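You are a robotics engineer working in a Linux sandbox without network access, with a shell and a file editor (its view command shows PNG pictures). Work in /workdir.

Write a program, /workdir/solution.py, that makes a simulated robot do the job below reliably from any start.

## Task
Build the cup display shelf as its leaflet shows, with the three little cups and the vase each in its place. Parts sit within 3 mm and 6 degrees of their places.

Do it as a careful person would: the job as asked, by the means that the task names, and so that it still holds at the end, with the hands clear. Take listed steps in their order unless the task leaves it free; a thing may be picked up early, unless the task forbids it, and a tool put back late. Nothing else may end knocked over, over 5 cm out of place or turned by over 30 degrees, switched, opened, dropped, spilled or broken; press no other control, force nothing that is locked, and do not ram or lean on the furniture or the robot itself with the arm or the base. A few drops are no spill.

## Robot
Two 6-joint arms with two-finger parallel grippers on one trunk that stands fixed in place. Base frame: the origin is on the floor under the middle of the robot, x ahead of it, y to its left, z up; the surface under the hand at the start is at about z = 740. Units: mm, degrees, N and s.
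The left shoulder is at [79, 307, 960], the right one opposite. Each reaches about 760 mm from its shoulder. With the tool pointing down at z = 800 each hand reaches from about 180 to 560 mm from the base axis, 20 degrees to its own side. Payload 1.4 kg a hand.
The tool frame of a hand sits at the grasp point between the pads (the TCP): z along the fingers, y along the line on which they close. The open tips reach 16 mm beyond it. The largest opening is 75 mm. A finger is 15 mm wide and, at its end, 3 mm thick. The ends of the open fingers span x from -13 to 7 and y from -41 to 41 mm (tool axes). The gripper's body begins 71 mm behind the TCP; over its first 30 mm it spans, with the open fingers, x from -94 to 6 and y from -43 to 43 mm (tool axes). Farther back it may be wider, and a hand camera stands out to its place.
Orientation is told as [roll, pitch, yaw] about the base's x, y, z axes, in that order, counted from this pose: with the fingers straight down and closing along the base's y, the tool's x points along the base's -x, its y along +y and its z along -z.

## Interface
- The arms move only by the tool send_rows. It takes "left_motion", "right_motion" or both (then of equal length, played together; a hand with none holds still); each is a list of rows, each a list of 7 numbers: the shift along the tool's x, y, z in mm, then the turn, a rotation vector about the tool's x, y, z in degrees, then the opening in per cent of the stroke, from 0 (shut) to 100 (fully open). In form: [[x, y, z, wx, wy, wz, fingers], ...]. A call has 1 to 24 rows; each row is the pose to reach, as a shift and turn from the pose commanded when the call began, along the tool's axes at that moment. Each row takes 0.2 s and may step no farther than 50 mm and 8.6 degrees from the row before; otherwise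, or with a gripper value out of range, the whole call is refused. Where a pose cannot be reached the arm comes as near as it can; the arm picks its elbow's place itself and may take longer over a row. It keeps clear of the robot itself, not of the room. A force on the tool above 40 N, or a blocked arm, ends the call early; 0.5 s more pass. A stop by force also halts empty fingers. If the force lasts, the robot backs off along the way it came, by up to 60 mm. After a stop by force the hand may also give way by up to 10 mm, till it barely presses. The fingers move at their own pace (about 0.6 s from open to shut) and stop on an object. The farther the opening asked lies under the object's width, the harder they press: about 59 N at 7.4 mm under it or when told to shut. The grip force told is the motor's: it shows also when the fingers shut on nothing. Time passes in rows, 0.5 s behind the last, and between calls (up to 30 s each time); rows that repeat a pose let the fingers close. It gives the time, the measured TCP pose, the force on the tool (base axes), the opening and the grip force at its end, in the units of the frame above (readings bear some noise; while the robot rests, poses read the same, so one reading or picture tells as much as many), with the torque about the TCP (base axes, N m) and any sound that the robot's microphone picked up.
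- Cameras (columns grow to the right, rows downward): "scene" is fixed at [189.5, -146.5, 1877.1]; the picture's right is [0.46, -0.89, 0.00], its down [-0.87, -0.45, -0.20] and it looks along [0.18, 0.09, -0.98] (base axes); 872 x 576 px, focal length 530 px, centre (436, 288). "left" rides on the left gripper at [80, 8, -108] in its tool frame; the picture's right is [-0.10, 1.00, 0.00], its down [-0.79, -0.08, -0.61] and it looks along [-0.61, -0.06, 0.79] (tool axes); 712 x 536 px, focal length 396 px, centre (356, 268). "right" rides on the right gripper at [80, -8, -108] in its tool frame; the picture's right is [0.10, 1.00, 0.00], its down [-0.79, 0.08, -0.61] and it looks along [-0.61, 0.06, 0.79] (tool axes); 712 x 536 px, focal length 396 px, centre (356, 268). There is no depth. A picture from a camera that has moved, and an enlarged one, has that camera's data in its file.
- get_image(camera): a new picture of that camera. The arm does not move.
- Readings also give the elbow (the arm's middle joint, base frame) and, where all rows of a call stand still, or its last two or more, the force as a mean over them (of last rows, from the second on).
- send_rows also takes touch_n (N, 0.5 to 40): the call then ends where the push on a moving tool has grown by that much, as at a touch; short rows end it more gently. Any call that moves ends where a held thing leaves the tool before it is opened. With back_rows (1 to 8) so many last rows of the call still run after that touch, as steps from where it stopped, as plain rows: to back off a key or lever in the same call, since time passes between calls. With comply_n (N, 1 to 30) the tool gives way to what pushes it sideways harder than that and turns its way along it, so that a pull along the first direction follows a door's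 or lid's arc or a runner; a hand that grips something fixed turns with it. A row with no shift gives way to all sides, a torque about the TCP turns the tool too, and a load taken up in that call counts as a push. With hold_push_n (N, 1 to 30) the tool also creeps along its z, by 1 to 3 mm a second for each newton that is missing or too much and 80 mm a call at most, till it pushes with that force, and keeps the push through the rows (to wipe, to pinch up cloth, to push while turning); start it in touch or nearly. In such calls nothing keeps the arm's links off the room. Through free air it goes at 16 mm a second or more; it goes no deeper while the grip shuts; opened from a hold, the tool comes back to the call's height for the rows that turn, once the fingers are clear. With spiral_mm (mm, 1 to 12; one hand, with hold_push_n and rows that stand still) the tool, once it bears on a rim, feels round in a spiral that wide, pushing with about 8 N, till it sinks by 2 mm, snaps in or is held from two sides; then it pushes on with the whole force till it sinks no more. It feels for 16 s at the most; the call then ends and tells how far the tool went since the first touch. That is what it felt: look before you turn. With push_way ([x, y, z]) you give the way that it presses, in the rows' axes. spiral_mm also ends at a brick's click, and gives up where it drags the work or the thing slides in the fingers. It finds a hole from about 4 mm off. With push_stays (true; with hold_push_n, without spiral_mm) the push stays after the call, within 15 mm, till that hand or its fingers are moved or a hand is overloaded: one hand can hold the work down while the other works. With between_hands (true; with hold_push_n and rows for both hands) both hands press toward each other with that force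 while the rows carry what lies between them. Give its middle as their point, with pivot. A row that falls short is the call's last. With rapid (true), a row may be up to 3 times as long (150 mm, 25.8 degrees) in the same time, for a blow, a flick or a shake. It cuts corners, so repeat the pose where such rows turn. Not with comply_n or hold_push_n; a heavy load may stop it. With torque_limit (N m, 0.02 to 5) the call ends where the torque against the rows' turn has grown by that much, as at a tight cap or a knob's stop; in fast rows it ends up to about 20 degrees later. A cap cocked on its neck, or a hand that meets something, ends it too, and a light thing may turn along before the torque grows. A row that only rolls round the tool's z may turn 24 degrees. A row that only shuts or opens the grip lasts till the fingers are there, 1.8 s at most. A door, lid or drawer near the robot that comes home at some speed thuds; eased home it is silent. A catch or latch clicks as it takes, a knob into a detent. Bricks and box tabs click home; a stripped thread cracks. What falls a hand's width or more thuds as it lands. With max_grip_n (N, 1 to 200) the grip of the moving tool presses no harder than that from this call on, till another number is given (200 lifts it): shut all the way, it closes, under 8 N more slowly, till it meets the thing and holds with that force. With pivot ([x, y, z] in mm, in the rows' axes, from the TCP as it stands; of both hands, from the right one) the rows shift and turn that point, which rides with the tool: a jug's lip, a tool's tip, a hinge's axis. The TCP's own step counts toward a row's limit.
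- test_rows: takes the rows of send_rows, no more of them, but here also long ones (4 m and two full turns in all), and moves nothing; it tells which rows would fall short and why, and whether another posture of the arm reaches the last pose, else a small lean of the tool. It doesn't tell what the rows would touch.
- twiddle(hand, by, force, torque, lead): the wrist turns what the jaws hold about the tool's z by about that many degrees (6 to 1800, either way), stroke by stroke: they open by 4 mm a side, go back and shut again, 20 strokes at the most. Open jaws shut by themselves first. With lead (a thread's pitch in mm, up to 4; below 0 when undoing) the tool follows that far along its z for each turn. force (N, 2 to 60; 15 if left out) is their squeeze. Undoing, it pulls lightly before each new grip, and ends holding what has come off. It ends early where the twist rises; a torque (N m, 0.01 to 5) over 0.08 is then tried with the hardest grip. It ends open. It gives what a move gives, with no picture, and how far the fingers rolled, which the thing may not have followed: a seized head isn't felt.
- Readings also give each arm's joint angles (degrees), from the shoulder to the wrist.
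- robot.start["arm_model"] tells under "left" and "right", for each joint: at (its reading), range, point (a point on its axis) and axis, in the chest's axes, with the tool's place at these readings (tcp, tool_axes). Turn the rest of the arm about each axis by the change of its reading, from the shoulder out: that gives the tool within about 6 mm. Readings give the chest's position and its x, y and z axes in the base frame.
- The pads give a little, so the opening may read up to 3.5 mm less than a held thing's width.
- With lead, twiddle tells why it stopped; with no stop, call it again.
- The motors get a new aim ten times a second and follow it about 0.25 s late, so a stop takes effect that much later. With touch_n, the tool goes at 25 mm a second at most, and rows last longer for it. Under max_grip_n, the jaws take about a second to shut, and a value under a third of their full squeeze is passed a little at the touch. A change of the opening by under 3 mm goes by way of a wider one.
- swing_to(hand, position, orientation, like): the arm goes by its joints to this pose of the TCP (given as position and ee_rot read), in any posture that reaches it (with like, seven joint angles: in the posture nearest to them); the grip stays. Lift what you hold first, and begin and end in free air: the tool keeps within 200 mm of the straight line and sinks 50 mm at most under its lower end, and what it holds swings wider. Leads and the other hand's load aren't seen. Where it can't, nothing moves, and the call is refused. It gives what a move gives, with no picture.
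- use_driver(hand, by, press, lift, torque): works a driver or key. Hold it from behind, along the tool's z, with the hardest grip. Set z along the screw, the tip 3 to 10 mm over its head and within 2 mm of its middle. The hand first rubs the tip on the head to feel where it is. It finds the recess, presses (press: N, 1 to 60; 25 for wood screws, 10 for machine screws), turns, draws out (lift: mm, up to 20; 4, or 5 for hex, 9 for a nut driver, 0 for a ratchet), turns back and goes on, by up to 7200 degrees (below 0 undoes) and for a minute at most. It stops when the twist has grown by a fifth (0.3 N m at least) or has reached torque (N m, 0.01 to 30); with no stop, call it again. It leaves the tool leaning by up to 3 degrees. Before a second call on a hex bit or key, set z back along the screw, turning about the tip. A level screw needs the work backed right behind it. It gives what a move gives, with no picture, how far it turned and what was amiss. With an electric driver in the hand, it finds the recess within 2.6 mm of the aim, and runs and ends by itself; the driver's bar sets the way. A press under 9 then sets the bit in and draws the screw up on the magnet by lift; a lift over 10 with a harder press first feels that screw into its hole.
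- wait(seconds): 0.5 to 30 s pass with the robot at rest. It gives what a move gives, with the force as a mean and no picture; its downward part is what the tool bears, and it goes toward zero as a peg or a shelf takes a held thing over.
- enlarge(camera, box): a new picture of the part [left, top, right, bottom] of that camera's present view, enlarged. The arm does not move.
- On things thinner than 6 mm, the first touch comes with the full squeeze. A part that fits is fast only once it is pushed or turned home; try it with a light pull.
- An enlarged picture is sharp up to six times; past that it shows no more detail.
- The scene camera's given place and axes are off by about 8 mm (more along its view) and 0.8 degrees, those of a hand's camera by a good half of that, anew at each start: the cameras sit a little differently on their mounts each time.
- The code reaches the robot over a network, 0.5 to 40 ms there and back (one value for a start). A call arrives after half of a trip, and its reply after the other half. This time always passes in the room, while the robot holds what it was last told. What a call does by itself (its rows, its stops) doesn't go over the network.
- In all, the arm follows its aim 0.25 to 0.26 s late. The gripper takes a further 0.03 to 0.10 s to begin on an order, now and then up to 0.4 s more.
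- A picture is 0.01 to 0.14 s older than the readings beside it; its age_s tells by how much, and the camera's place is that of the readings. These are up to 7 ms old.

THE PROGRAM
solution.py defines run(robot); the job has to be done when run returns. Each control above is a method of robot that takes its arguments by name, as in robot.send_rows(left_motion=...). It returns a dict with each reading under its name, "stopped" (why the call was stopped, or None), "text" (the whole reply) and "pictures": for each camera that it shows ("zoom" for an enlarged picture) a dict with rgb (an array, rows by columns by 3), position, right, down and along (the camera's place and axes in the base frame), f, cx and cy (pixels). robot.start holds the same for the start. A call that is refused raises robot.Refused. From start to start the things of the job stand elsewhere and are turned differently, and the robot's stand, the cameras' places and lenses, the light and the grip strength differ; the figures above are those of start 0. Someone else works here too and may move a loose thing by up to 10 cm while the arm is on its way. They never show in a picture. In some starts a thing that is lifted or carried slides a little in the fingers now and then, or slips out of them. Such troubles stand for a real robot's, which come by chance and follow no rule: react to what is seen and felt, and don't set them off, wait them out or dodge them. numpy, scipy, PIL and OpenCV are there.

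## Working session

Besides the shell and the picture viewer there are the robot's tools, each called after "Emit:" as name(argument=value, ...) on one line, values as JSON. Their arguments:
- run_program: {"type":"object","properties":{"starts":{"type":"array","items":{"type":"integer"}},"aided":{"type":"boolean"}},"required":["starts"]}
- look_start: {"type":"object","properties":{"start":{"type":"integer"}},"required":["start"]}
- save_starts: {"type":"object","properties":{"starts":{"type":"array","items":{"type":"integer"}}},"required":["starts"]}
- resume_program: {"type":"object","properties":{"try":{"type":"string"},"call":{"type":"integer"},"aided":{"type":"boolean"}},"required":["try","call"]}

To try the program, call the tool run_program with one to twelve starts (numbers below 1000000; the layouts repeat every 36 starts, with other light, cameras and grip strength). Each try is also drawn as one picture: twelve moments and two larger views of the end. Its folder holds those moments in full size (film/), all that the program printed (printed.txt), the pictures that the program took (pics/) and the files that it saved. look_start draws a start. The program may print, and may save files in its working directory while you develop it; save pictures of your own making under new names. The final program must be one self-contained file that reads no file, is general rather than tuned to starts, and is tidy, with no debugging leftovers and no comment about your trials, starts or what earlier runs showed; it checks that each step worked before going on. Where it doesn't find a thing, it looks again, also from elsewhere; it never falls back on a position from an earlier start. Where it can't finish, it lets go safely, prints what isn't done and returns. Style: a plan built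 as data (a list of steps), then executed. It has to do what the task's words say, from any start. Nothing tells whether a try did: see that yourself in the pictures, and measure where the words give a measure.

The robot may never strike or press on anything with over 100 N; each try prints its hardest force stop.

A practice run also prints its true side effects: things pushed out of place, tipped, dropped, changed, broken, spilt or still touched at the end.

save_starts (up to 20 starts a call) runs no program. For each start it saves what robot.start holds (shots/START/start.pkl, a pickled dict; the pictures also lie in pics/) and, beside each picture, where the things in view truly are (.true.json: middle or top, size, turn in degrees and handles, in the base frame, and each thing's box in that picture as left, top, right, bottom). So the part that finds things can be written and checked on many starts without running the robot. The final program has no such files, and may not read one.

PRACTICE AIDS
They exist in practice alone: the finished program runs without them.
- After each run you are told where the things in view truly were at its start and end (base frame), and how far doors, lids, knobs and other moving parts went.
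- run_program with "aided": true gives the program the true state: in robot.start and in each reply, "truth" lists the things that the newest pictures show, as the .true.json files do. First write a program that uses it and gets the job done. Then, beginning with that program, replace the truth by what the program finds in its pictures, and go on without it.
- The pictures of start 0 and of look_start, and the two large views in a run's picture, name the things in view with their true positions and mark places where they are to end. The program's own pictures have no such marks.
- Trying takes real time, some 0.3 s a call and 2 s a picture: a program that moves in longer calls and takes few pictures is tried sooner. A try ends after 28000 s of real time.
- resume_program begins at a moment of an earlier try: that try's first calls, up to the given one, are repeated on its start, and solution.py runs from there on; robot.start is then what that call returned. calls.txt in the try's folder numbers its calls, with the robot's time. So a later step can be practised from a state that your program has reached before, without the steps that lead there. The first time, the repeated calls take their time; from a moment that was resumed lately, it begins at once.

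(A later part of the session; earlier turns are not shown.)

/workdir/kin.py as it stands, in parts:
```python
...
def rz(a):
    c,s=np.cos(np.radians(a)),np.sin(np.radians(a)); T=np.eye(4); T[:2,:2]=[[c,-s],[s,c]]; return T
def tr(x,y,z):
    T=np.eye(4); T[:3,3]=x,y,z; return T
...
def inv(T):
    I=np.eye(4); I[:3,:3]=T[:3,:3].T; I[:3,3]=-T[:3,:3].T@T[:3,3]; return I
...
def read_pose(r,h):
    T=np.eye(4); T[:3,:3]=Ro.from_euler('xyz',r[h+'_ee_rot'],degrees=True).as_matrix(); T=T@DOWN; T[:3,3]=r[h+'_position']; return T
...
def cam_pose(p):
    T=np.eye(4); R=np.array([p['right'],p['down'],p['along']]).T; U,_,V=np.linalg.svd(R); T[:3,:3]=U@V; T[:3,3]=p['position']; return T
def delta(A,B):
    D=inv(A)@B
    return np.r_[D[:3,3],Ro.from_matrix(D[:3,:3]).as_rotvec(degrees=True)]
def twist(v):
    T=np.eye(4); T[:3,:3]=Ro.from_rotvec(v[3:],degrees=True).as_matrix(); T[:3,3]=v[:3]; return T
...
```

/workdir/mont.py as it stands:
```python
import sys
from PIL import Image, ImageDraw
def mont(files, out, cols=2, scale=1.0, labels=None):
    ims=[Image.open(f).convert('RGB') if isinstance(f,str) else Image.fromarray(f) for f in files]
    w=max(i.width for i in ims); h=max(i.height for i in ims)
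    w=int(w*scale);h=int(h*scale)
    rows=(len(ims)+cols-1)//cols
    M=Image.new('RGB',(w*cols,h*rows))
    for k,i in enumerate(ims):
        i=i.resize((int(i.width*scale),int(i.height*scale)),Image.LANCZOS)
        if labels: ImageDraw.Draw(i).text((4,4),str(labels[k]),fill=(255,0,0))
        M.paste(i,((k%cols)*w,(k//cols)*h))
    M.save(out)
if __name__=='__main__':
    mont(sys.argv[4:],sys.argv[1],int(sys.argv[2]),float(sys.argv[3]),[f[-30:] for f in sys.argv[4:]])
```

```bash
cd /workdir; cat > v.py <<'EOF'
import pickle,sys
from mont import mont
L=pickle.load(open(sys.argv[1],'rb'))
idx=[int(i) for i in sys.argv[4:]]
mont([L[i]['pic']['rgb'] for i in idx],'tmp/v.png',int(sys.argv[2]),float(sys.argv[3]),[f"{i} {L[i]['tag']}" for i in idx])
EOF
python3 -c "
import pickle
L=pickle.load(open('runs/004_start3/log.pkl','rb'))
print([(i,l['h'][0],l['tag']) for i,l in enumerate(L)])"; python3 v.py runs/004_start3/log.pkl 2 1 0 3 5 10
```

```text
[(0, 'r', 'pl 0 0 300'), (1, 'r', 'pl 0 0 250'), (2, 'r', 'pl 45 0 280'), (3, 'r', 'pl 90 0 280'), (4, 'r', 'pl 120 0 280'), (5, 'r', 'pl 45 20 280'), (6, 'r', 'pl 0 20 300'), (7, 'r', 'pl -30 0 280'), (8, 'r', 'pl 70 30 300'), (9, 'r', 'pl 0 0 300'), (10, 'r', 'zoom'), (11, 'r', 'grip 100'), (12, 'r', 'grip 75'), (13, 'r', 'grip 50'), (14, 'r', 'grip 25'), (15, 'r', 'grip 0'), (16, 'r', 'ob [530, -53, 752]'), (17, 'r', 'ob [327, -277, 752]'), (18, 'r', 'ob [327, -277, 752]'), (19, 'r', 'ob [448, -403, 780]'), (20, 'r', 'ob [448, -403, 780]'), (21, 'r', 'ob [434, -226, 760]'), (22, 'r', 'zoom'), (23, 'l', 'ob [420, 290, 800]'), (24, 'l', 'ob [420, 290, 800]'), (25, 'l', 'ob [420, 290, 800]'), (26, 'l', 'zoom'), (27, 'l', 'ob [420, 290, 800]'), (28, 'l', 'ob [420, 290, 800]'), (29, 'l', 'ob [567, 155, 752]'), (30, 'l', 'zoom'),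 (31, 'l', 'ob [282, 316, 760]'), (32, 'l', 'zoom'), (33, 'l', 'ob [282, 316, 760]'), (34, 'l', 'zoom'), (35, 'l', 'ob [507, 431, 760]'), (36, 'l', 'zoom'), (37, 'l', 'ob [381, 20, 762]'), (38, 'l', 'ob [381, 20, 762]'), (39, 'l', 'zoom'), (40, 'l', 'ob [381, 20, 762]'), (41, 's', 'scene')]
```

View /workdir/tmp/v.png

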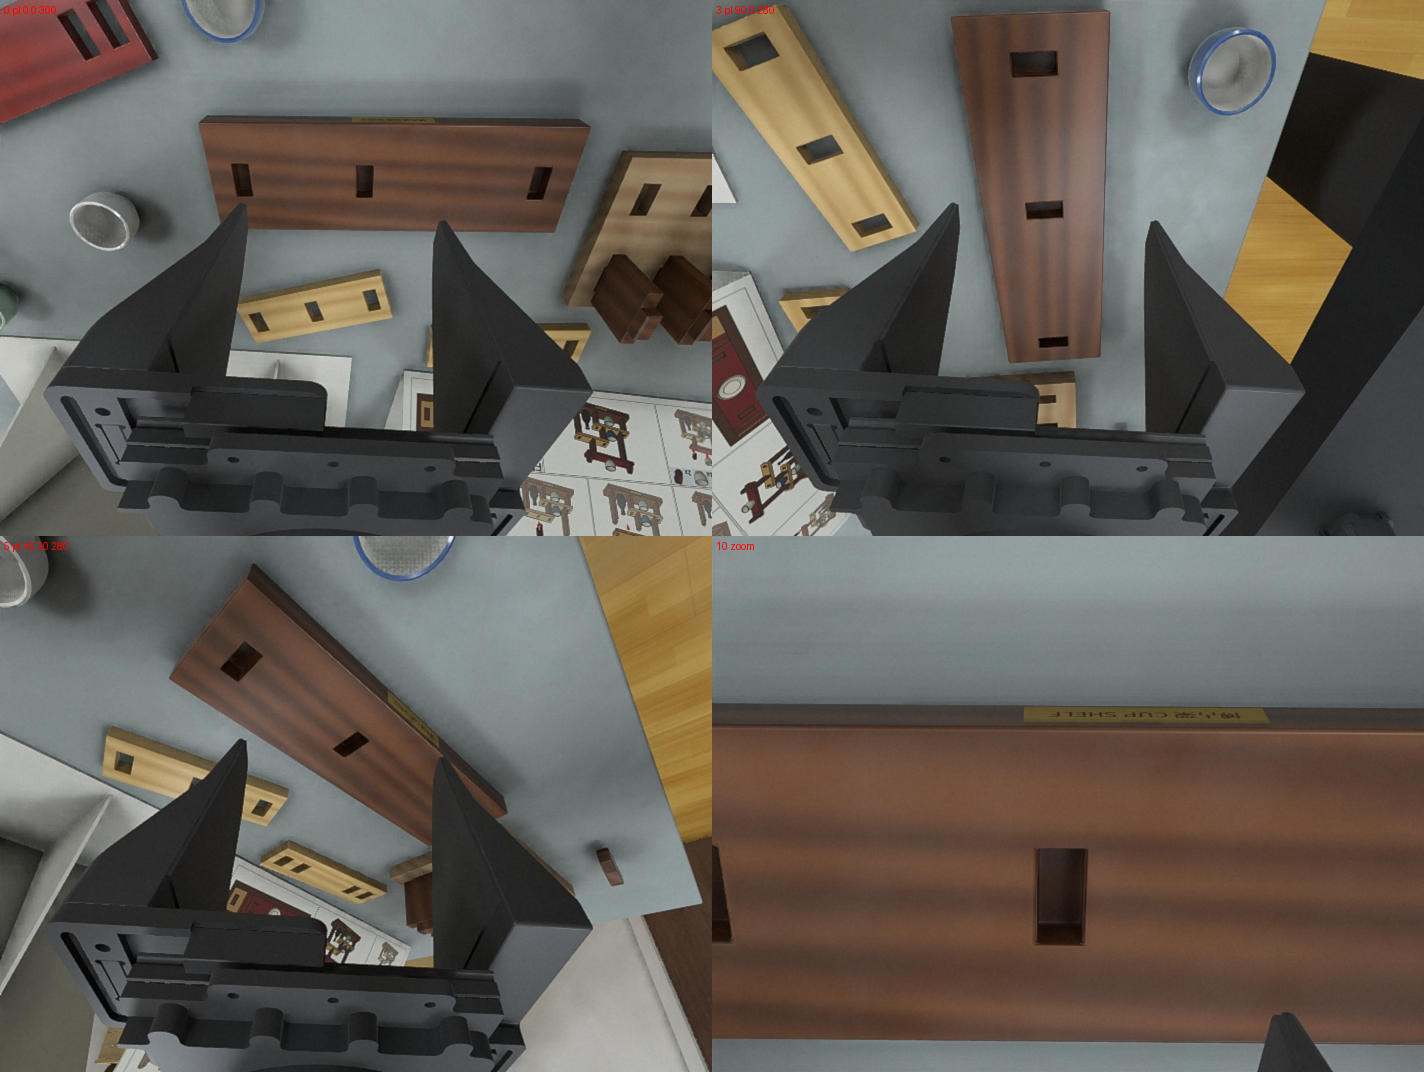

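```bash
cd /workdir; python3 v.py runs/004_start3/log.pkl 2 1 25 26 32 34 20 22
```

```text
(no output)
```

View /workdir/tmp/v.png

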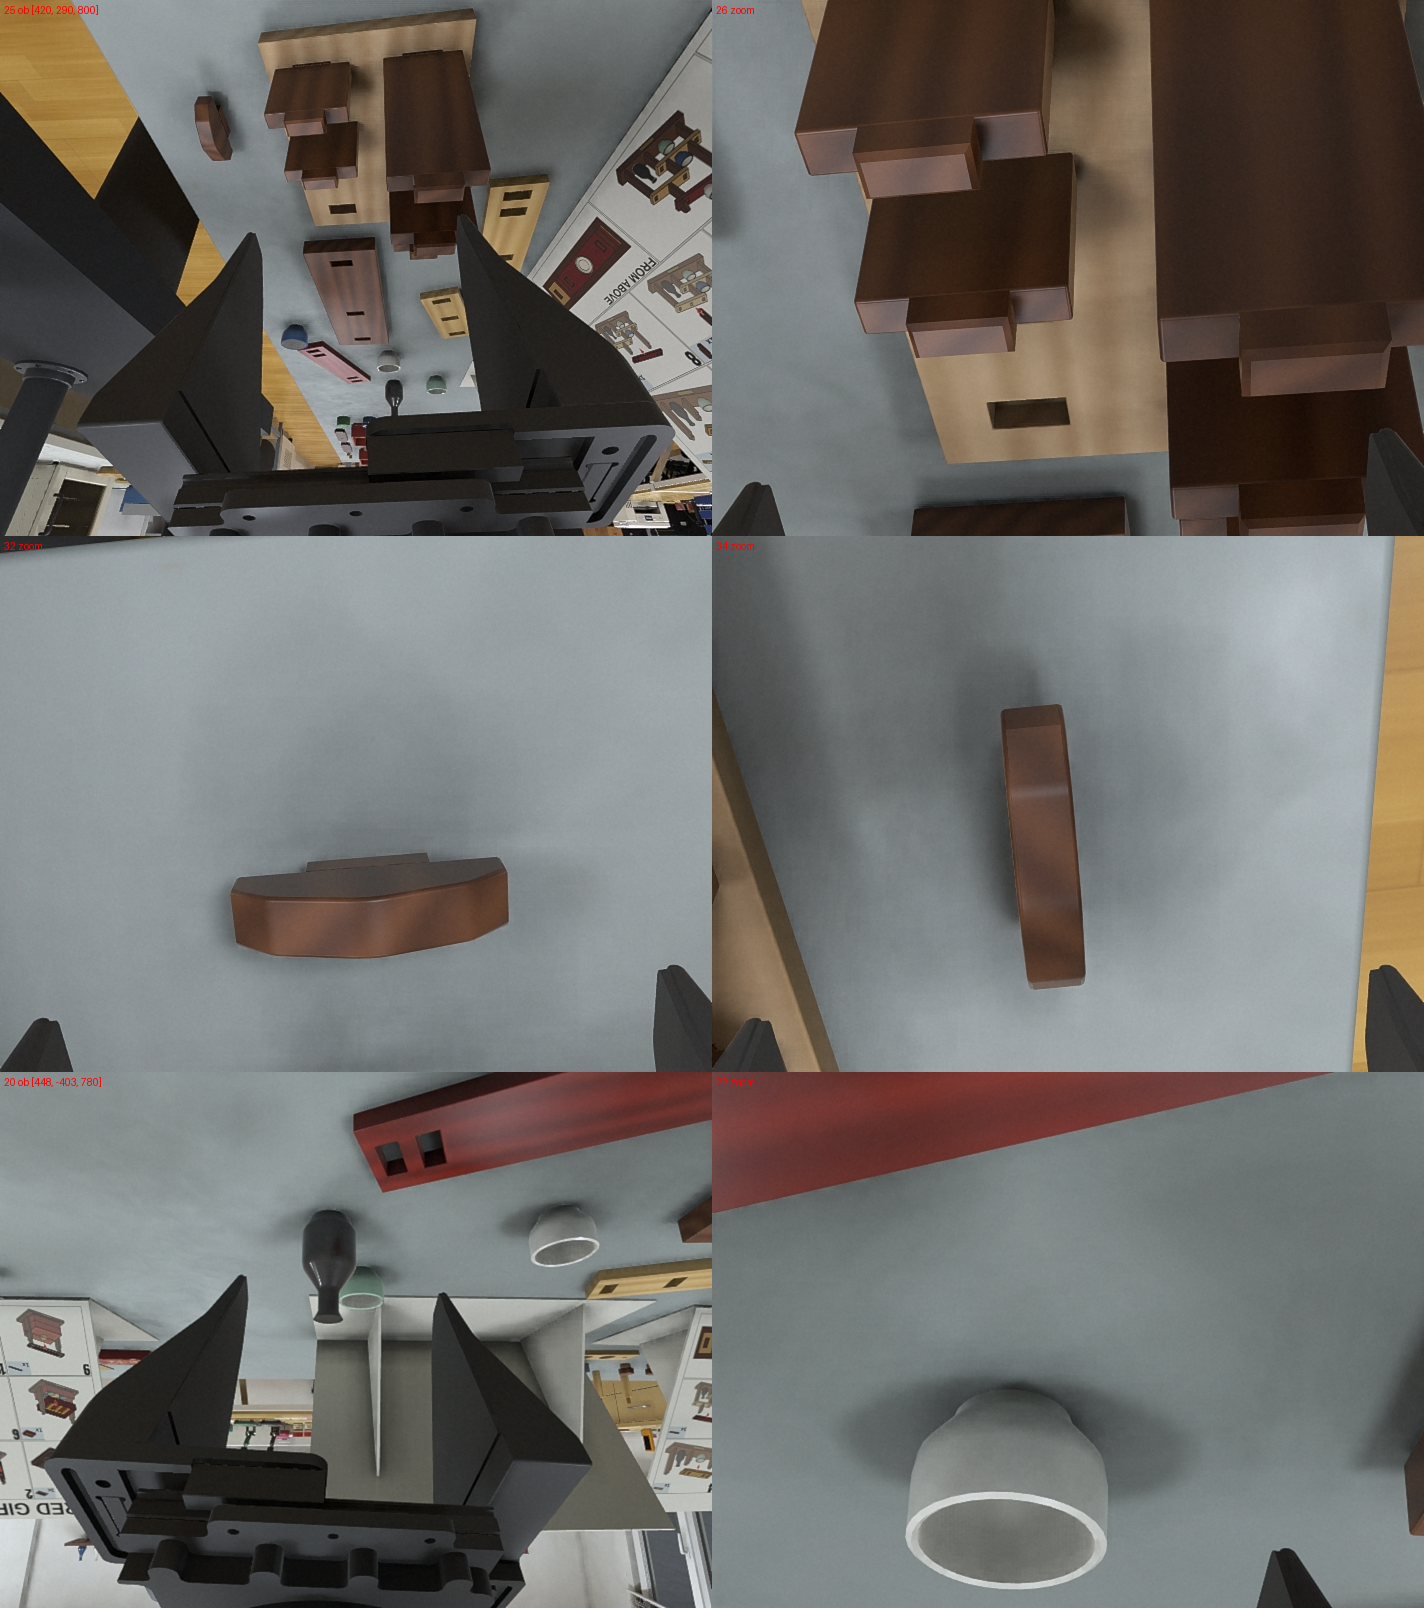

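```bash
cd /workdir; cat > meas.py <<'EOF'
"""offline measuring tools: parametric edge models fitted to many pictures"""
from kin import *
import cv2, pickle
from scipy.optimize import least_squares
from scipy.ndimage import map_coordinates
def proj(p,C,X):
    Y=(X-C[:3,3])@C[:3,:3]
    return Y[...,:2]/Y[...,2:]*p['f']+[p['cx']-OFF,p['cy']-OFF]
OFF=0.5
def back(p,C,uv,z):
    d=np.c_[(np.atleast_2d(uv)-[p['cx']-OFF,p['cy']-OFF])/p['f'],np.ones(len(np.atleast_2d(uv)))]@C[:3,:3].T
    return C[:3,3]+d*((z-C[2,3])/d[:,2])[:,None]
def feat(p):
    if 'F' not in p:
        l=np.sqrt(p['rgb'].astype(np.float32)+8)
        Y=l@np.float32([.3,.5,.2])
        p['F']=np.dstack([Y,1.5*(l[...,0]-l[...,2]),1.5*(l[...,0]-l[...,1])]).astype(np.float32)
    return p['F']
def search(p,uv,n,R):
    F=feat(p); s=np.arange(-R-2,R+2.01,0.5); t=np.c_[-n[:,1],n[:,0]]
    prof=0
    for k in (-2,-1,0,1,2):
        g=(uv[:,None]+n[:,None]*s[None,:,None]+t[:,None]*k).astype(np.float32)
        prof=prof+cv2.remap(F,g[...,0],g[...,1],cv2.INTER_CUBIC,borderMode=cv2.BORDER_REPLICATE)/5
    G=np.linalg.norm(prof[:,3:]-prof[:,:-3],axis=2); s=(s[3:]+s[:-3])/2
    pk=(G[:,1:-1]>=G[:,:-2])&(G[:,1:-1]>G[:,2:])
    sc=np.where(pk,G[:,1:-1]*np.exp(-0.5*(s[1:-1]/(R*0.7))**2),0); i=sc.argmax(1)+1; a=np.arange(len(i))
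    l,c,r=G[a,i-1],G[a,i],G[a,i+1]
    return s[i]+0.25*(l-r)/np.minimum(l-2*c+r,-1e-6), np.where(sc.max(1)>0,c,0)
def ortho(p,C,T,xr,yr,res):
    xs=np.arange(xr[0],xr[1],res); ys=np.arange(yr[1],yr[0],-res)
    X=np.stack([*np.meshgrid(xs,ys),np.zeros((len(ys),len(xs)))],-1)@T[:3,:3].T+T[:3,3]
    g=proj(p,C,X).astype(np.float32)
    return cv2.remap(p['rgb'],g[...,0],g[...,1],cv2.INTER_CUBIC)
def slab(L,W,H,slots,sw,sl,e=0.15):
    """segments (a,b,n1,n2); origin at the top's middle"""
    S=[];ez=np.array([0,0,1.])
    def ring(cx,hx,hy,z,out,nz):
        c=[(cx-hx,-hy),(cx+hx,-hy),(cx+hx,hy),(cx-hx,hy)]; ns=[(0,-1,0),(1,0,0),(0,1,0),(-1,0,0)]
        for i in range(4): S.append([(*c[i],z),(*c[(i+1)%4],z),nz,np.array(ns[i])*out if out>0 else nz])
    ring(0,L/2-e,W/2-e,-e,1,ez); ring(0,L/2-e,W/2-e,-H+e,1,-ez)
    for x in slots: ring(x,sw/2,sl/2,0,-1,ez)
    return np.array(S,float)
def samples(p,C,S,step=6):
    idx=[];ts=[]
    for i,(a,b,n1,n2) in enumerate(S):
        v=C[:3,3]-(a+b)/2; v/=np.linalg.norm(v)
        if max(v@n1,v@n2)<0.08: continue
        Y=(np.array([a,b])-C[:3,3])@C[:3,2]
        if Y.min()<20: continue
        l=np.linalg.norm(np.diff(proj(p,C,np.array([a,b])),axis=0))
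        if l<8: continue
        n=max(int(l/step),2); m=3.5/l
        for t in np.linspace(m,1-m,n): idx.append(i); ts.append(t)
    return np.array(idx,int),np.array(ts)
def assoc(p,C,S,R,mask=None):
    i,t=samples(p,C,S)
    X=S[i,0]+t[:,None]*(S[i,1]-S[i,0]); uv=proj(p,C,X); d=proj(p,C,X+(S[i,1]-S[i,0])*1e-3)-uv; d/=np.linalg.norm(d,axis=1)[:,None]
    n=np.c_[-d[:,1],d[:,0]]; h,w=p['rgb'].shape[:2]
    ok=(uv[:,0]>4)&(uv[:,0]<w-5)&(uv[:,1]>4)&(uv[:,1]<h-5)
    if mask is not None: ok[ok]&=~mask[uv[ok,1].astype(int),uv[ok,0].astype(int)]
    i,t,uv,n=i[ok],t[ok],uv[ok],n[ok]
    if not len(i): return i,t,uv,n
    s,g=search(p,uv,n,R); ok=g>0.35
    return i[ok],t[ok],(uv+n*s[:,None])[ok],n[ok]
def resid(p,C,S,A):
    i,t,u,n=A
    return ((proj(p,C,S[i,0]+t[:,None]*(S[i,1]-S[i,0]))-u)*n).sum(1)
def fitcam(p,C,S,mask=None,Rs=(12,8,5,3,2,2)):
    for R in Rs:
        A=assoc(p,C,S,R,mask)
        f=lambda v:np.r_[resid(p,C@twist(v),S,A),v*1e-3]
        C=C@twist(least_squares(f,np.zeros(6),loss='cauchy',f_scale=R/5).x)
    r=resid(p,C,S,A)
    return C,np.median(np.abs(r)),(np.abs(r)<1).mean(),len(r)
def draw(p,C,S,img=None,col=(0,255,0)):
    img=p['rgb'].copy() if img is None else img
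    i,t=samples(p,C,S,4)
    for u in proj(p,C,S[i,0]+t[:,None]*(S[i,1]-S[i,0])):
        if 0<=u[0]<img.shape[1]-1 and 0<=u[1]<img.shape[0]-1: img[int(round(u[1])),int(round(u[0]))]=col
    return img
def coarse(p,C,S,mask=None,rng=48):
    """image shift and spin that lay the edges on strong gradients"""
    F=cv2.GaussianBlur(feat(p),(0,0),2.0); gx=cv2.Sobel(F,-1,1,0)/8; gy=cv2.Sobel(F,-1,0,1)/8
    if mask is not None: gx[mask]=0; gy[mask]=0
    best=(-1,None);h,w=F.shape[:2]
    for a in np.arange(-rng,rng+1,3)/p['f']*57.3:
      for b in np.arange(-rng,rng+1,3)/p['f']*57.3:
        for c in (-4,-2,0,2,4):
            if best[1] is None:
                i,t=samples(p,C,S,12); X=S[i,0]+t[:,None]*(S[i,1]-S[i,0]); uv=proj(p,C,X); d=proj(p,C,X+(S[i,1]-S[i,0])*1e-3)-uv; d/=np.linalg.norm(d,axis=1)[:,None]
            D=C@twist([0,0,0,a,b,c]); u=proj(p,D,X).round().astype(int); ok=(u[:,0]>=0)&(u[:,0]<w)&(u[:,1]>=0)&(u[:,1]<h); u=u[ok]
            s=np.minimum(np.linalg.norm(gx[u[:,1],u[:,0]]*d[ok,1:]-gy[u[:,1],u[:,0]]*d[ok,:1],axis=1),0.4).sum()
            if s>best[0]: best=(s,D)
    return best[1]
def gmask(p):
    a=cv2.GaussianBlur(p['rgb'],(0,0),1.2).astype(int)
    m=((a.max(2)<100)&(a[...,0]-a[...,2]<6)).astype(np.uint8)
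    n,lab=cv2.connectedComponents(cv2.morphologyEx(m,cv2.MORPH_OPEN,np.ones((3,3))))
    m=np.isin(lab,np.unique(lab[-30:,250:450]))&(lab>0)
    return cv2.dilate(m.astype(np.uint8),np.ones((9,9)))>0
EOF
cat > t1.py <<'EOF'
from meas import *
from mont import mont
L=pickle.load(open('runs/004_start3/log.pkl','rb'))
P=tr(381,5,762)@rz(-86)
S=slab(280,88,22,[-115,23,115],14,28)
out={};ims=[]
for k in [0,1,2,3,4,5,6,7,8,9,37,38,40]:
    p=L[k]['pic']; C0=inv(P)@cam_pose(p); m=gmask(p)
    C=coarse(p,C0,S[:8],m)
    C,*st=fitcam(p,C,S[:8],m,(10,6,4)); C,*st=fitcam(p,C,S,m,(6,4,3,2,2))
    print(k,st,delta(C0,C)); out[k]=C
    if k in (0,1,38): ims.append(ortho(p,C,np.eye(4),(-150,150),(-50,50),0.25))
pickle.dump(out,open('tmp/c.pkl','wb'))
mont(ims,'tmp/v.png',1)
EOF
time python3 t1.py
```

```text
0 [np.float64(0.2228912841301513), np.float64(0.8828451882845189), 239] [ 11.46  15.6  -11.92   2.82  -3.65   0.05]
1 [np.float64(0.16669630784948275), np.float64(0.8844444444444445), 225] [24.44  9.4   6.56  3.75 -7.42 -1.85]
2 [np.float64(0.05545846514931241), np.float64(0.9642857142857143), 28] [-200.31  -26.36  -76.51   16.92   11.15   10.41]
3 [np.float64(0.12399454654712466), np.float64(0.9852941176470589), 136] [ 4.44 25.47  1.22  1.85  0.06  2.82]
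4 [np.float64(0.06633609415123531), np.float64(0.8269230769230769), 104] [-68.04 118.96 342.93  80.85  27.03   8.84]
5 [np.float64(0.04931285546414711), np.float64(0.9821428571428571), 168] [18.14 30.54 -2.53  4.41  0.74  3.03]
6 [np.float64(0.11422139887785134), np.float64(0.933649289099526), 211] [-10.37  29.63 -20.54   5.26  -2.12  -0.46]
7 [np.float64(0.09573096916732567), np.float64(0.9359605911330049), 203] [-24.12  25.72  -0.76   1.22  -2.85  -0.16]
8 [np.float64(0.07909687958808438), np.float64(0.9180327868852459), 122] [ 8.05 13.85 -4.33  1.93  0.71  4.38]
9 [np.float64(0.13664138429820433), np.float64(0.986013986013986), 143] [-39.96  16.73 -15.49   2.92  -2.28   0.78]
37 [np.float64(0.14660996330017806), np.float64(0.9204545454545454), 88] [ 4.92  7.67 -7.36  3.71  1.64 -0.37]
38 [np.float64(0.0878520790284369), np.float64(0.8518518518518519), 81] [ 21.66  79.97 -15.57  18.2   -2.58  -0.31]
40 [np.float64(0.13149348521865784), np.float64(0.889763779527559), 254] [-12.81   7.94   1.96   2.18   5.63   2.02]
real	0m7.172s
user	0m6.195s
sys	0m0.369s
```

View /workdir/tmp/v.png

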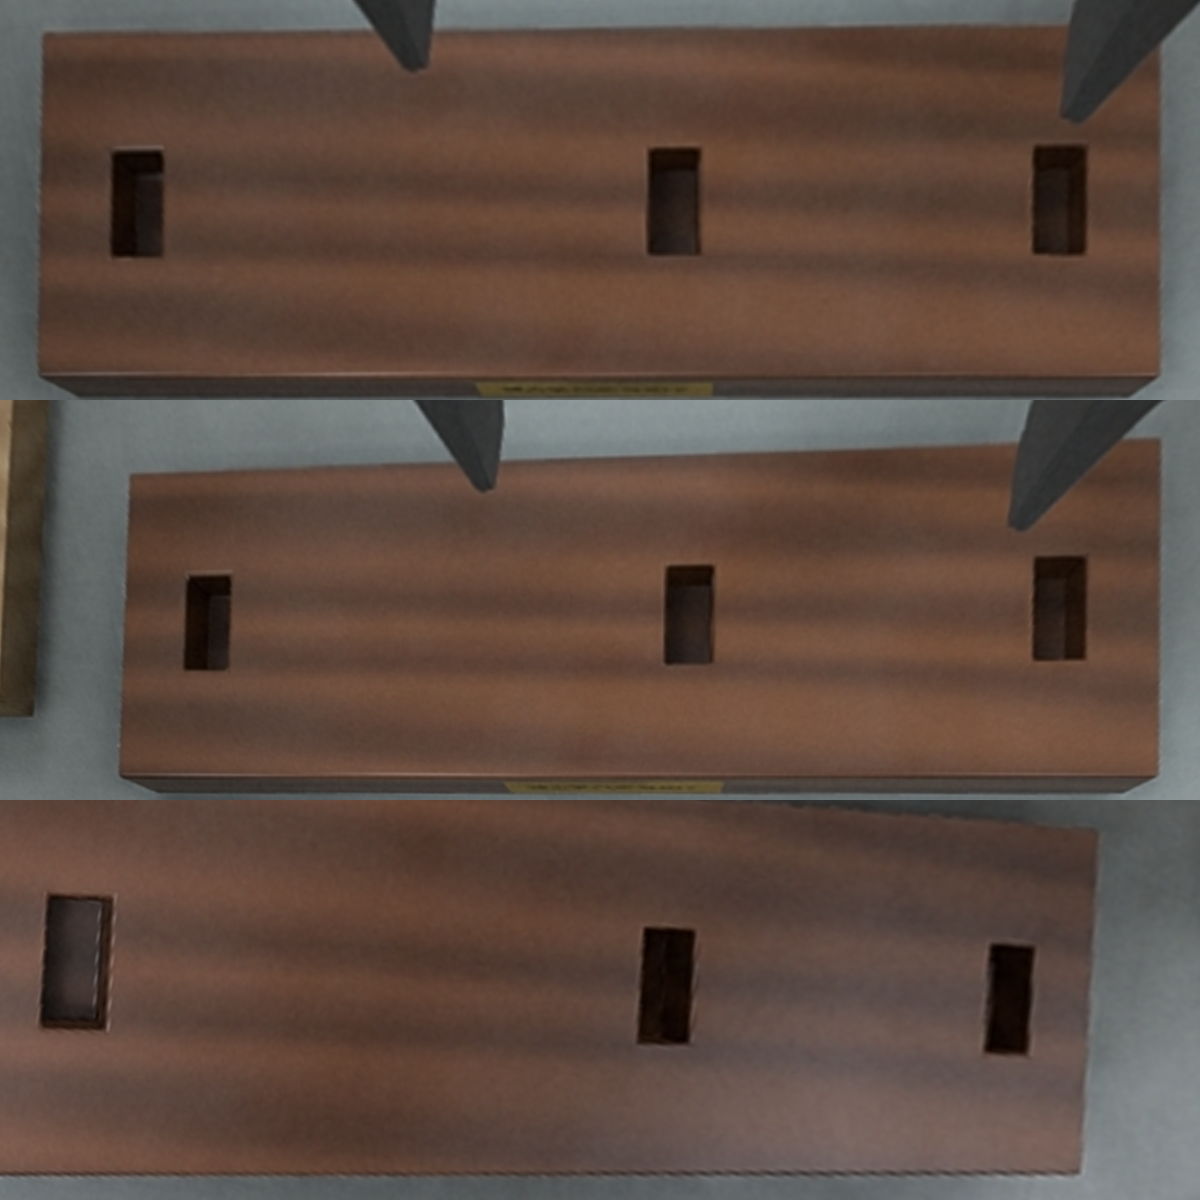

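```bash
cd /workdir; cat >> meas.py <<'EOF'
def fitcam(p,C,S,mask=None,Rs=(12,8,5,3,2,2),C0=None,sig=(8,3)):
    C0=C if C0 is None else C0
    for R in Rs:
        A=assoc(p,C,S,R,mask)
        f=lambda v:np.r_[resid(p,C@twist(v),S,A),delta(C0,C@twist(v))/np.repeat(sig,3)*R/3]
        n=len(A[0])
        def loss(z):
            o=np.array([np.log1p(z),1/(1+z),-1/(1+z)**2]); o[0,n:]=z[n:]; o[1,n:]=1; o[2,n:]=0; return o
        C=C@twist(least_squares(f,np.zeros(6),loss=loss,f_scale=R/4).x)
    r=resid(p,C,S,A)
    return C,round(float(np.median(np.abs(r))),2),round(float((np.abs(r)<1).mean()),2),len(r)
def fitdims(pics,Cs,model,x0,masks,Rs=(3,2,2),sx=5):
    x=np.array(x0,float); Cs=list(Cs)
    for R in Rs:
        As=[assoc(p,C,model(x),R,m) for p,C,m in zip(pics,Cs,masks)]
        def f(v):
            S=model(v[:len(x)])
            return np.concatenate([resid(p,C@twist(w),S,A) for p,C,A,w in zip(pics,Cs,As,v[len(x):].reshape(-1,6))]+[v[len(x):]*0.02,(v[:len(x)]-x0)/sx*0.3])
        o=least_squares(f,np.r_[x,np.zeros(6*len(Cs))],loss='cauchy',f_scale=0.3)
        x=o.x[:len(x)]; Cs=[C@twist(w) for C,w in zip(Cs,o.x[len(x):].reshape(-1,6))]
        print(x,np.median(np.abs(o.fun)))
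    return x,Cs
EOF
cat > t1.py <<'EOF'
from meas import *
from mont import mont
L=pickle.load(open('runs/004_start3/log.pkl','rb'))
P=tr(381,5,762)@rz(-86)
S=slab(280,88,22,[-115,18.5,115],13.2,27)
out={};ims=[]
K=[0,1,2,3,4,5,6,7,8,9,11,37,38,40]
for k in K:
    p=L[k]['pic']; C0=inv(P)@cam_pose(p); m=gmask(p)
    C=coarse(p,C0,S,m,60)
    C,*st=fitcam(p,C,S,m,(10,8,6,4,3,2,2))
    print(k,st,delta(C0,C)); out[k]=C
    ims.append(draw(p,C,S)[:380])
x,Cs=fitdims([L[k]['pic'] for k in K],[out[k] for k in K],lambda x:slab(280,x[5],x[6],x[:3],x[3],x[4]),[-115,18.5,115,13.2,27,88,22],[gmask(L[k]['pic']) for k in K])
for k,C in zip(K,Cs): print(k,delta(inv(P)@cam_pose(L[k]['pic']),C))
pickle.dump({k:P@C for k,C in zip(K,Cs)},open('tmp/c.pkl','wb'))
mont(ims,'tmp/v.png',3,0.7,K)
EOF
time python3 t1.py
```

```text
0 [0.27, 0.93, 245] [  8.87  13.77 -12.14   2.49  -3.29   0.19]
1 [0.23, 0.82, 233] [35.82 10.84  6.07  3.94 -9.06 -2.66]
2 [0.1, 0.97, 228] [ -0.58   7.2  -17.76   2.55  -0.89   2.02]
3 [0.14, 0.93, 198] [  2.76  -1.54 -18.56   1.49   0.42   3.06]
4 [0.13, 0.89, 106] [-15.7    5.61  -2.96   3.91   6.32   4.87]
5 [0.05, 0.98, 168] [15.95 28.76 -4.11  4.28  0.84  3.04]
6 [0.19, 0.76, 248] [ 1.51  6.54 -9.26  1.82 -2.7  -0.57]
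7 [0.26, 0.92, 269] [ 4.65  8.21 -9.49  0.29 -2.79  0.06]
8 [0.08, 0.92, 131] [0.08 0.21 2.   1.6  0.53 3.74]
9 [0.13, 0.96, 198] [  4.76  16.41 -13.88   2.71  -2.71   0.64]
11 [0.13, 0.98, 188] [  4.    17.3  -13.96   2.85  -2.57   0.69]
37 [0.12, 0.96, 89] [-5.   -2.   -2.82  2.5   3.72  1.04]
38 [0.11, 0.99, 119] [ 4.43 -2.98 -8.01  3.56  0.12 -2.37]
40 [0.19, 0.97, 248] [-7.42  6.12  1.54  1.84  4.84  1.7 ]
[-114.96   20.03  115.12   13.01   27.01   87.84   19.1 ] 0.10280833548784689
[-114.95   20.04  115.12   13.02   27.04   87.87   19.04] 0.10020057648807679
[-114.96   20.05  115.12   13.01   27.04   87.88   19.04] 0.1028205669983524
0 [  1.88   8.16 -12.49   1.47  -2.29   0.58]
1 [29.99  2.47  2.09  1.77 -8.15 -2.07]
2 [  2.65   1.17 -16.36   1.57  -1.59   1.5 ]
3 [  2.81  -1.97 -18.38   1.43   0.42   3.04]
4 [-24.17  -8.61  -2.25   1.33   8.02   6.43]
5 [21.45 16.17  1.11  2.61 -0.41  1.47]
6 [-1.48  6.54 -8.86  1.84 -2.26 -0.44]
7 [ 3.67  6.47 -9.34 -0.03 -2.59  0.16]
8 [-0.36  0.24  2.06  1.61  0.59  3.83]
9 [  2.17   8.02 -12.33   1.34  -2.5    0.67]
11 [  2.19   8.24 -12.21   1.39  -2.5    0.67]
37 [ 0.3   3.52 -3.96  3.35  2.67  0.32]
38 [ 0.59  0.84 -8.56  4.13  0.82 -1.75]
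40 [-1.09 -2.13  0.28  0.15  3.9   1.34]
real	0m15.016s
user	0m18.818s
sys	0m0.273s
```

```bash
cd /workdir; cat > t1.py <<'EOF'
from meas import *
from mont import mont
L=pickle.load(open('runs/004_start3/log.pkl','rb'))
P=tr(381,5,762)@rz(-86)
S=slab(280,88,19,[-115,20,115],13,27)
MOUNT={h:inv(read_pose(l['last'],h))@cam_pose(l['pic']) for h,l in (('right',L[0]),('left',L[23]))}
print(MOUNT)
old=pickle.load(open('tmp/c.pkl','rb'))
K=[0,1,2,3,4,5,6,7,8,9,11]
def q(k): return ik(L[k]['h'],cam_pose(L[k]['pic'])@inv(MOUNT[L[k]['h']]))
def model(v,k): 
    return inv(P@twist([v[12],v[13],0,0,0,v[14]]))@fk('right',q(k)+v[:6])@MOUNT['right']@twist(v[6:12])
prior=np.array([2]*6+[4]*3+[.5]*3+[1,1,.5])
good=[0,2,3,6,7,8,9]
v=least_squares(lambda v:np.concatenate([delta(model(v,k),inv(P)@old[k])/[1,1,1,.3,.3,.3] for k in good]+[v/prior]),np.zeros(15)).x
print(v)
out={}
for k in K:
    p=L[k]['pic'];m=gmask(p)
    C,*st=fitcam(p,model(v,k),S,m,(8,6,4,3,2,2),sig=(4,1.5)); out[k]=C
    print(k,st,delta(model(v,k),C))
v=least_squares(lambda v:np.concatenate([delta(model(v,k),out[k])/[1,1,1,.3,.3,.3] for k in K]+[v/prior]),np.zeros(15)).x
print(v)
for k in K: 
    print(k,q(k),delta(model(v,k),out[k]),ik('right',P@twist([v[12],v[13],0,0,0,v[14]])@out[k]@inv(MOUNT['right']@twist(v[6:12])))-q(k)-v[:6],q(k)-ik('right',L[k]['cmd']))
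pickle.dump({k:P@C for k,C in out.items()},open('tmp/c2.pkl','wb'))
EOF
time python3 t1.py; python3 - <<'EOF'
import pickle,cv2
L=pickle.load(open('/workdir/runs/004_start3/log.pkl','rb'))
from PIL import Image
import numpy as np
a=cv2.resize(L[5]['pic']['rgb'][20:200,230:470],None,fx=3,fy=3,interpolation=cv2.INTER_CUBIC)
b=L[39]['pic']['rgb']
Image.fromarray(np.hstack([a[:536,:712],b])).save('/workdir/tmp/v.png')
EOF
```

```text
{'right': array([[   0.1 ,   -0.79,   -0.61,   78.21],
       [   1.  ,    0.08,    0.06,   -6.89],
       [  -0.  ,   -0.61,    0.79, -105.53],
       [   0.  ,    0.  ,    0.  ,    1.  ]]), 'left': array([[  -0.1 ,   -0.79,   -0.61,   80.42],
       [   1.  ,   -0.08,   -0.06,    7.74],
       [  -0.  ,   -0.61,    0.79, -108.61],
       [   0.  ,    0.  ,    0.  ,    1.  ]])}
[-0.61  0.01 -3.27  5.81  0.22 -2.48  2.17 -8.44  1.21 -0.5  -0.14  0.01  1.9  -3.38 -1.29]
0 [0.13, 1.0, 246] [ 0.87  2.6  -0.06 -0.35  0.01 -0.05]
1 [0.15, 0.99, 298] [ 0.09  0.52 -1.52 -0.48 -0.01 -0.14]
2 [0.1, 0.95, 230] [-0.1  -0.88 -0.85 -0.3  -0.5  -0.14]
3 [0.13, 0.99, 198] [-0.67 -0.73 -2.66  0.56 -0.12  0.22]
4 [0.12, 0.94, 90] [-8.68  5.63  2.7   1.43  1.57  0.95]
5 [0.05, 0.96, 119] [-3.17  1.19 18.03  1.63  0.9   0.27]
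6 [0.11, 1.0, 248] [-1.29 -1.16 -4.48  0.45 -0.33 -0.51]
7 [0.09, 0.98, 269] [ 0.32  0.37 -0.38 -0.89  0.41  0.16]
8 [0.09, 0.94, 136] [-0.03 -3.76  6.9   0.65  0.7   0.35]
9 [0.12, 1.0, 204] [ 1.2   2.41  0.11 -0.49 -0.21  0.05]
11 [0.13, 0.99, 197] [ 1.16  2.66  0.21 -0.44 -0.19  0.05]
[ -0.23   0.1   -4.25   6.93  -0.25  -2.33  -0.63 -10.94   4.66  -0.43   0.27   0.43   3.6   -5.08  -0.88]
0 [ 41.23  34.4  -18.79 -16.15   0.47 -40.63] [ 0.75  3.24 -0.63 -0.32 -0.06 -0.05] [-0.06  0.52 -1.55  0.82 -0.26  0.06] [-0.04 -0.84  0.81 -0.5   0.47  0.64]
1 [ 39.5   39.31 -17.93 -22.41   0.36 -39.93] [-0.24  0.99 -2.26 -0.45 -0.09 -0.14] [ 0.1  -0.36 -0.18  0.27 -0.39 -0.04] [ 0.03 -1.14 -0.17  0.27  0.36 -0.45]
2 [ 40.7   39.38 -18.75 -18.38   0.34   3.3 ] [ 0.49 -2.75 -2.12 -0.66 -0.63 -0.19] [ 0.03 -1.4   1.88 -1.2  -0.53 -0.27] [-0.46  1.83  0.46 -0.03  0.34 -0.54]
3 [ 41.62  38.79 -18.94 -18.4    0.28  47.37] [ 2.18 -3.86 -4.21 -0.03 -0.51 -0.02] [-0.42 -1.49  2.13 -0.97 -0.27  0.12] [-0.12  1.79 -0.64  0.3   0.28 -0.89]
4 [ 41.74  38.33 -18.38 -18.47   0.33  77.29] [-4.16  2.84  1.21  0.85  0.96  0.53] [ 0.41  1.97 -2.88  2.12 -0.62 -0.23] [-0.2   2.08 -1.3   0.7   0.33 -0.77]
5 [ 40.25  10.99  24.57 -54.35   1.5    5.68] [-2.29 -1.5  14.19  1.25  0.76  0.22] [-0.1   3.86 -2.09 -0.41  0.55  0.45] [ 0.37  1.14 -0.76  0.76 -0.25  0.87]
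6 [ 53.37  14.38  15.15 -42.12 -15.36 -51.25] [-1.97 -1.89 -6.62  0.58 -0.46 -0.47] [ 0.6  -0.66  0.52  1.22 -0.09 -0.77] [-0.31 -0.89  0.61 -0.15  0.63  0.71]
7 [ 40.28  35.38 -16.62 -19.28  -0.64 -69.58] [ 0.63  2.42 -0.42 -0.61  0.24  0.09] [-0.08  0.07 -0.83  0.29 -0.47  0.16] [-0.   -1.08  0.8  -0.24 -0.64  0.71]
8 [ 25.51   4.27  34.69 -60.11  19.89  39.97] [ 2.45 -6.52  1.97  0.1   0.42  0.09] [ 0.23  0.14  1.5  -1.35  0.14  0.08] [ 0.56  1.09 -1.04  0.98 -0.84 -0.97]
9 [ 41.11  33.75 -18.21 -16.15   0.56 -40.47] [ 1.08  3.05 -0.46 -0.46 -0.28  0.05] [-0.04  0.45 -1.46  0.75 -0.43 -0.18] [-0.16 -1.49  1.38 -0.5   0.56  0.81]
11 [ 41.12  33.75 -18.24 -16.13   0.56 -40.5 ] [ 1.04  3.3  -0.36 -0.41 -0.27  0.05] [-0.07  0.53 -1.56  0.82 -0.39 -0.14] [-0.16 -1.49  1.35 -0.48  0.56  0.78]
real	0m2.740s
user	0m2.155s
sys	0m0.165s
```

View /workdir/tmp/v.png

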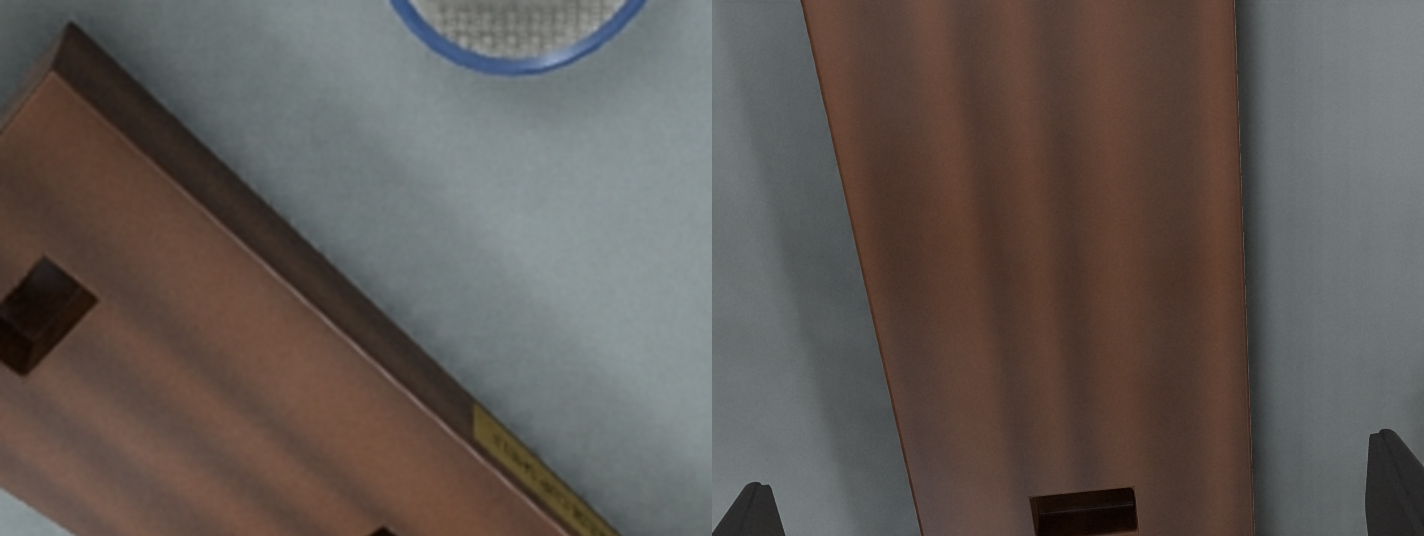

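```bash
cd /workdir; python3 - <<'EOF'
import pickle,cv2
from meas import *
from mont import mont
for s in range(6):
    d=pickle.load(open(f'shots/{s}/start.pkl','rb'))
    for h in SIDE:
        M=inv(read_pose(d,h))@cam_pose(d['pictures'][h]); print(s,h,M[:3,3],Ro.from_matrix(M[:3,:3]).as_rotvec(degrees=True),d['pictures'][h]['f'])
L=pickle.load(open('runs/004_start3/log.pkl','rb'))
ims=[]
for k in (11,13,14,15):
    print(L[k]['last']['right_grip_width'],L[k]['pic']['position'],L[k]['last']['right_position'])
    a=(255*(L[k]['pic']['rgb'][176:536]/255.)**0.55).astype(np.uint8)
    for x in range(0,712,50): a[:6,x]=(255,0,0)
    for y in range(200,536,50): a[y-176,:6]=(255,0,0)
    ims.append(a)
mont(ims,'tmp/v.png',2,1)
EOF
```

```text
0 left [  79.53    7.79 -108.4 ] [-28.51 -31.4   91.73] 396.5
0 right [  79.02   -7.77 -108.52] [-30.61 -27.76  81.05] 396.5
1 left [  79.22    8.06 -108.51] [-28.4  -31.28  91.71] 396.5
1 right [  78.83   -8.15 -108.92] [-30.51 -27.63  81.  ] 396.5
2 left [  79.93    8.44 -108.93] [-28.5  -31.39  91.73] 396.5
2 right [  79.22   -7.   -108.56] [-30.61 -27.75  81.01] 396.5
3 left [  80.26    7.59 -108.29] [-28.46 -31.35  91.78] 396.5
3 right [  78.54   -7.03 -105.93] [-30.51 -27.73  81.08] 396.5
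4 left [  79.5     8.39 -108.4 ] [-28.44 -31.4   91.83] 396.5
4 right [  79.14   -7.85 -108.45] [-30.58 -27.69  81.1 ] 396.5
5 left [  80.14    7.97 -108.64] [-28.35 -31.44  91.79] 396.5
5 right [  80.25   -7.32 -108.41] [-30.57 -27.73  81.09] 396.5
75.0 [ 254.1  -31.4 1036.7] [332.6, -22.0, 931.0]
38.1 [ 254.5  -30.6 1036.3] [333.4, -22.1, 930.9]
19.0 [ 254.5  -30.4 1036.4] [333.4, -22.0, 930.8]
0.0 [ 254.6  -30.5 1036.4] [333.5, -22.0, 930.9]
```

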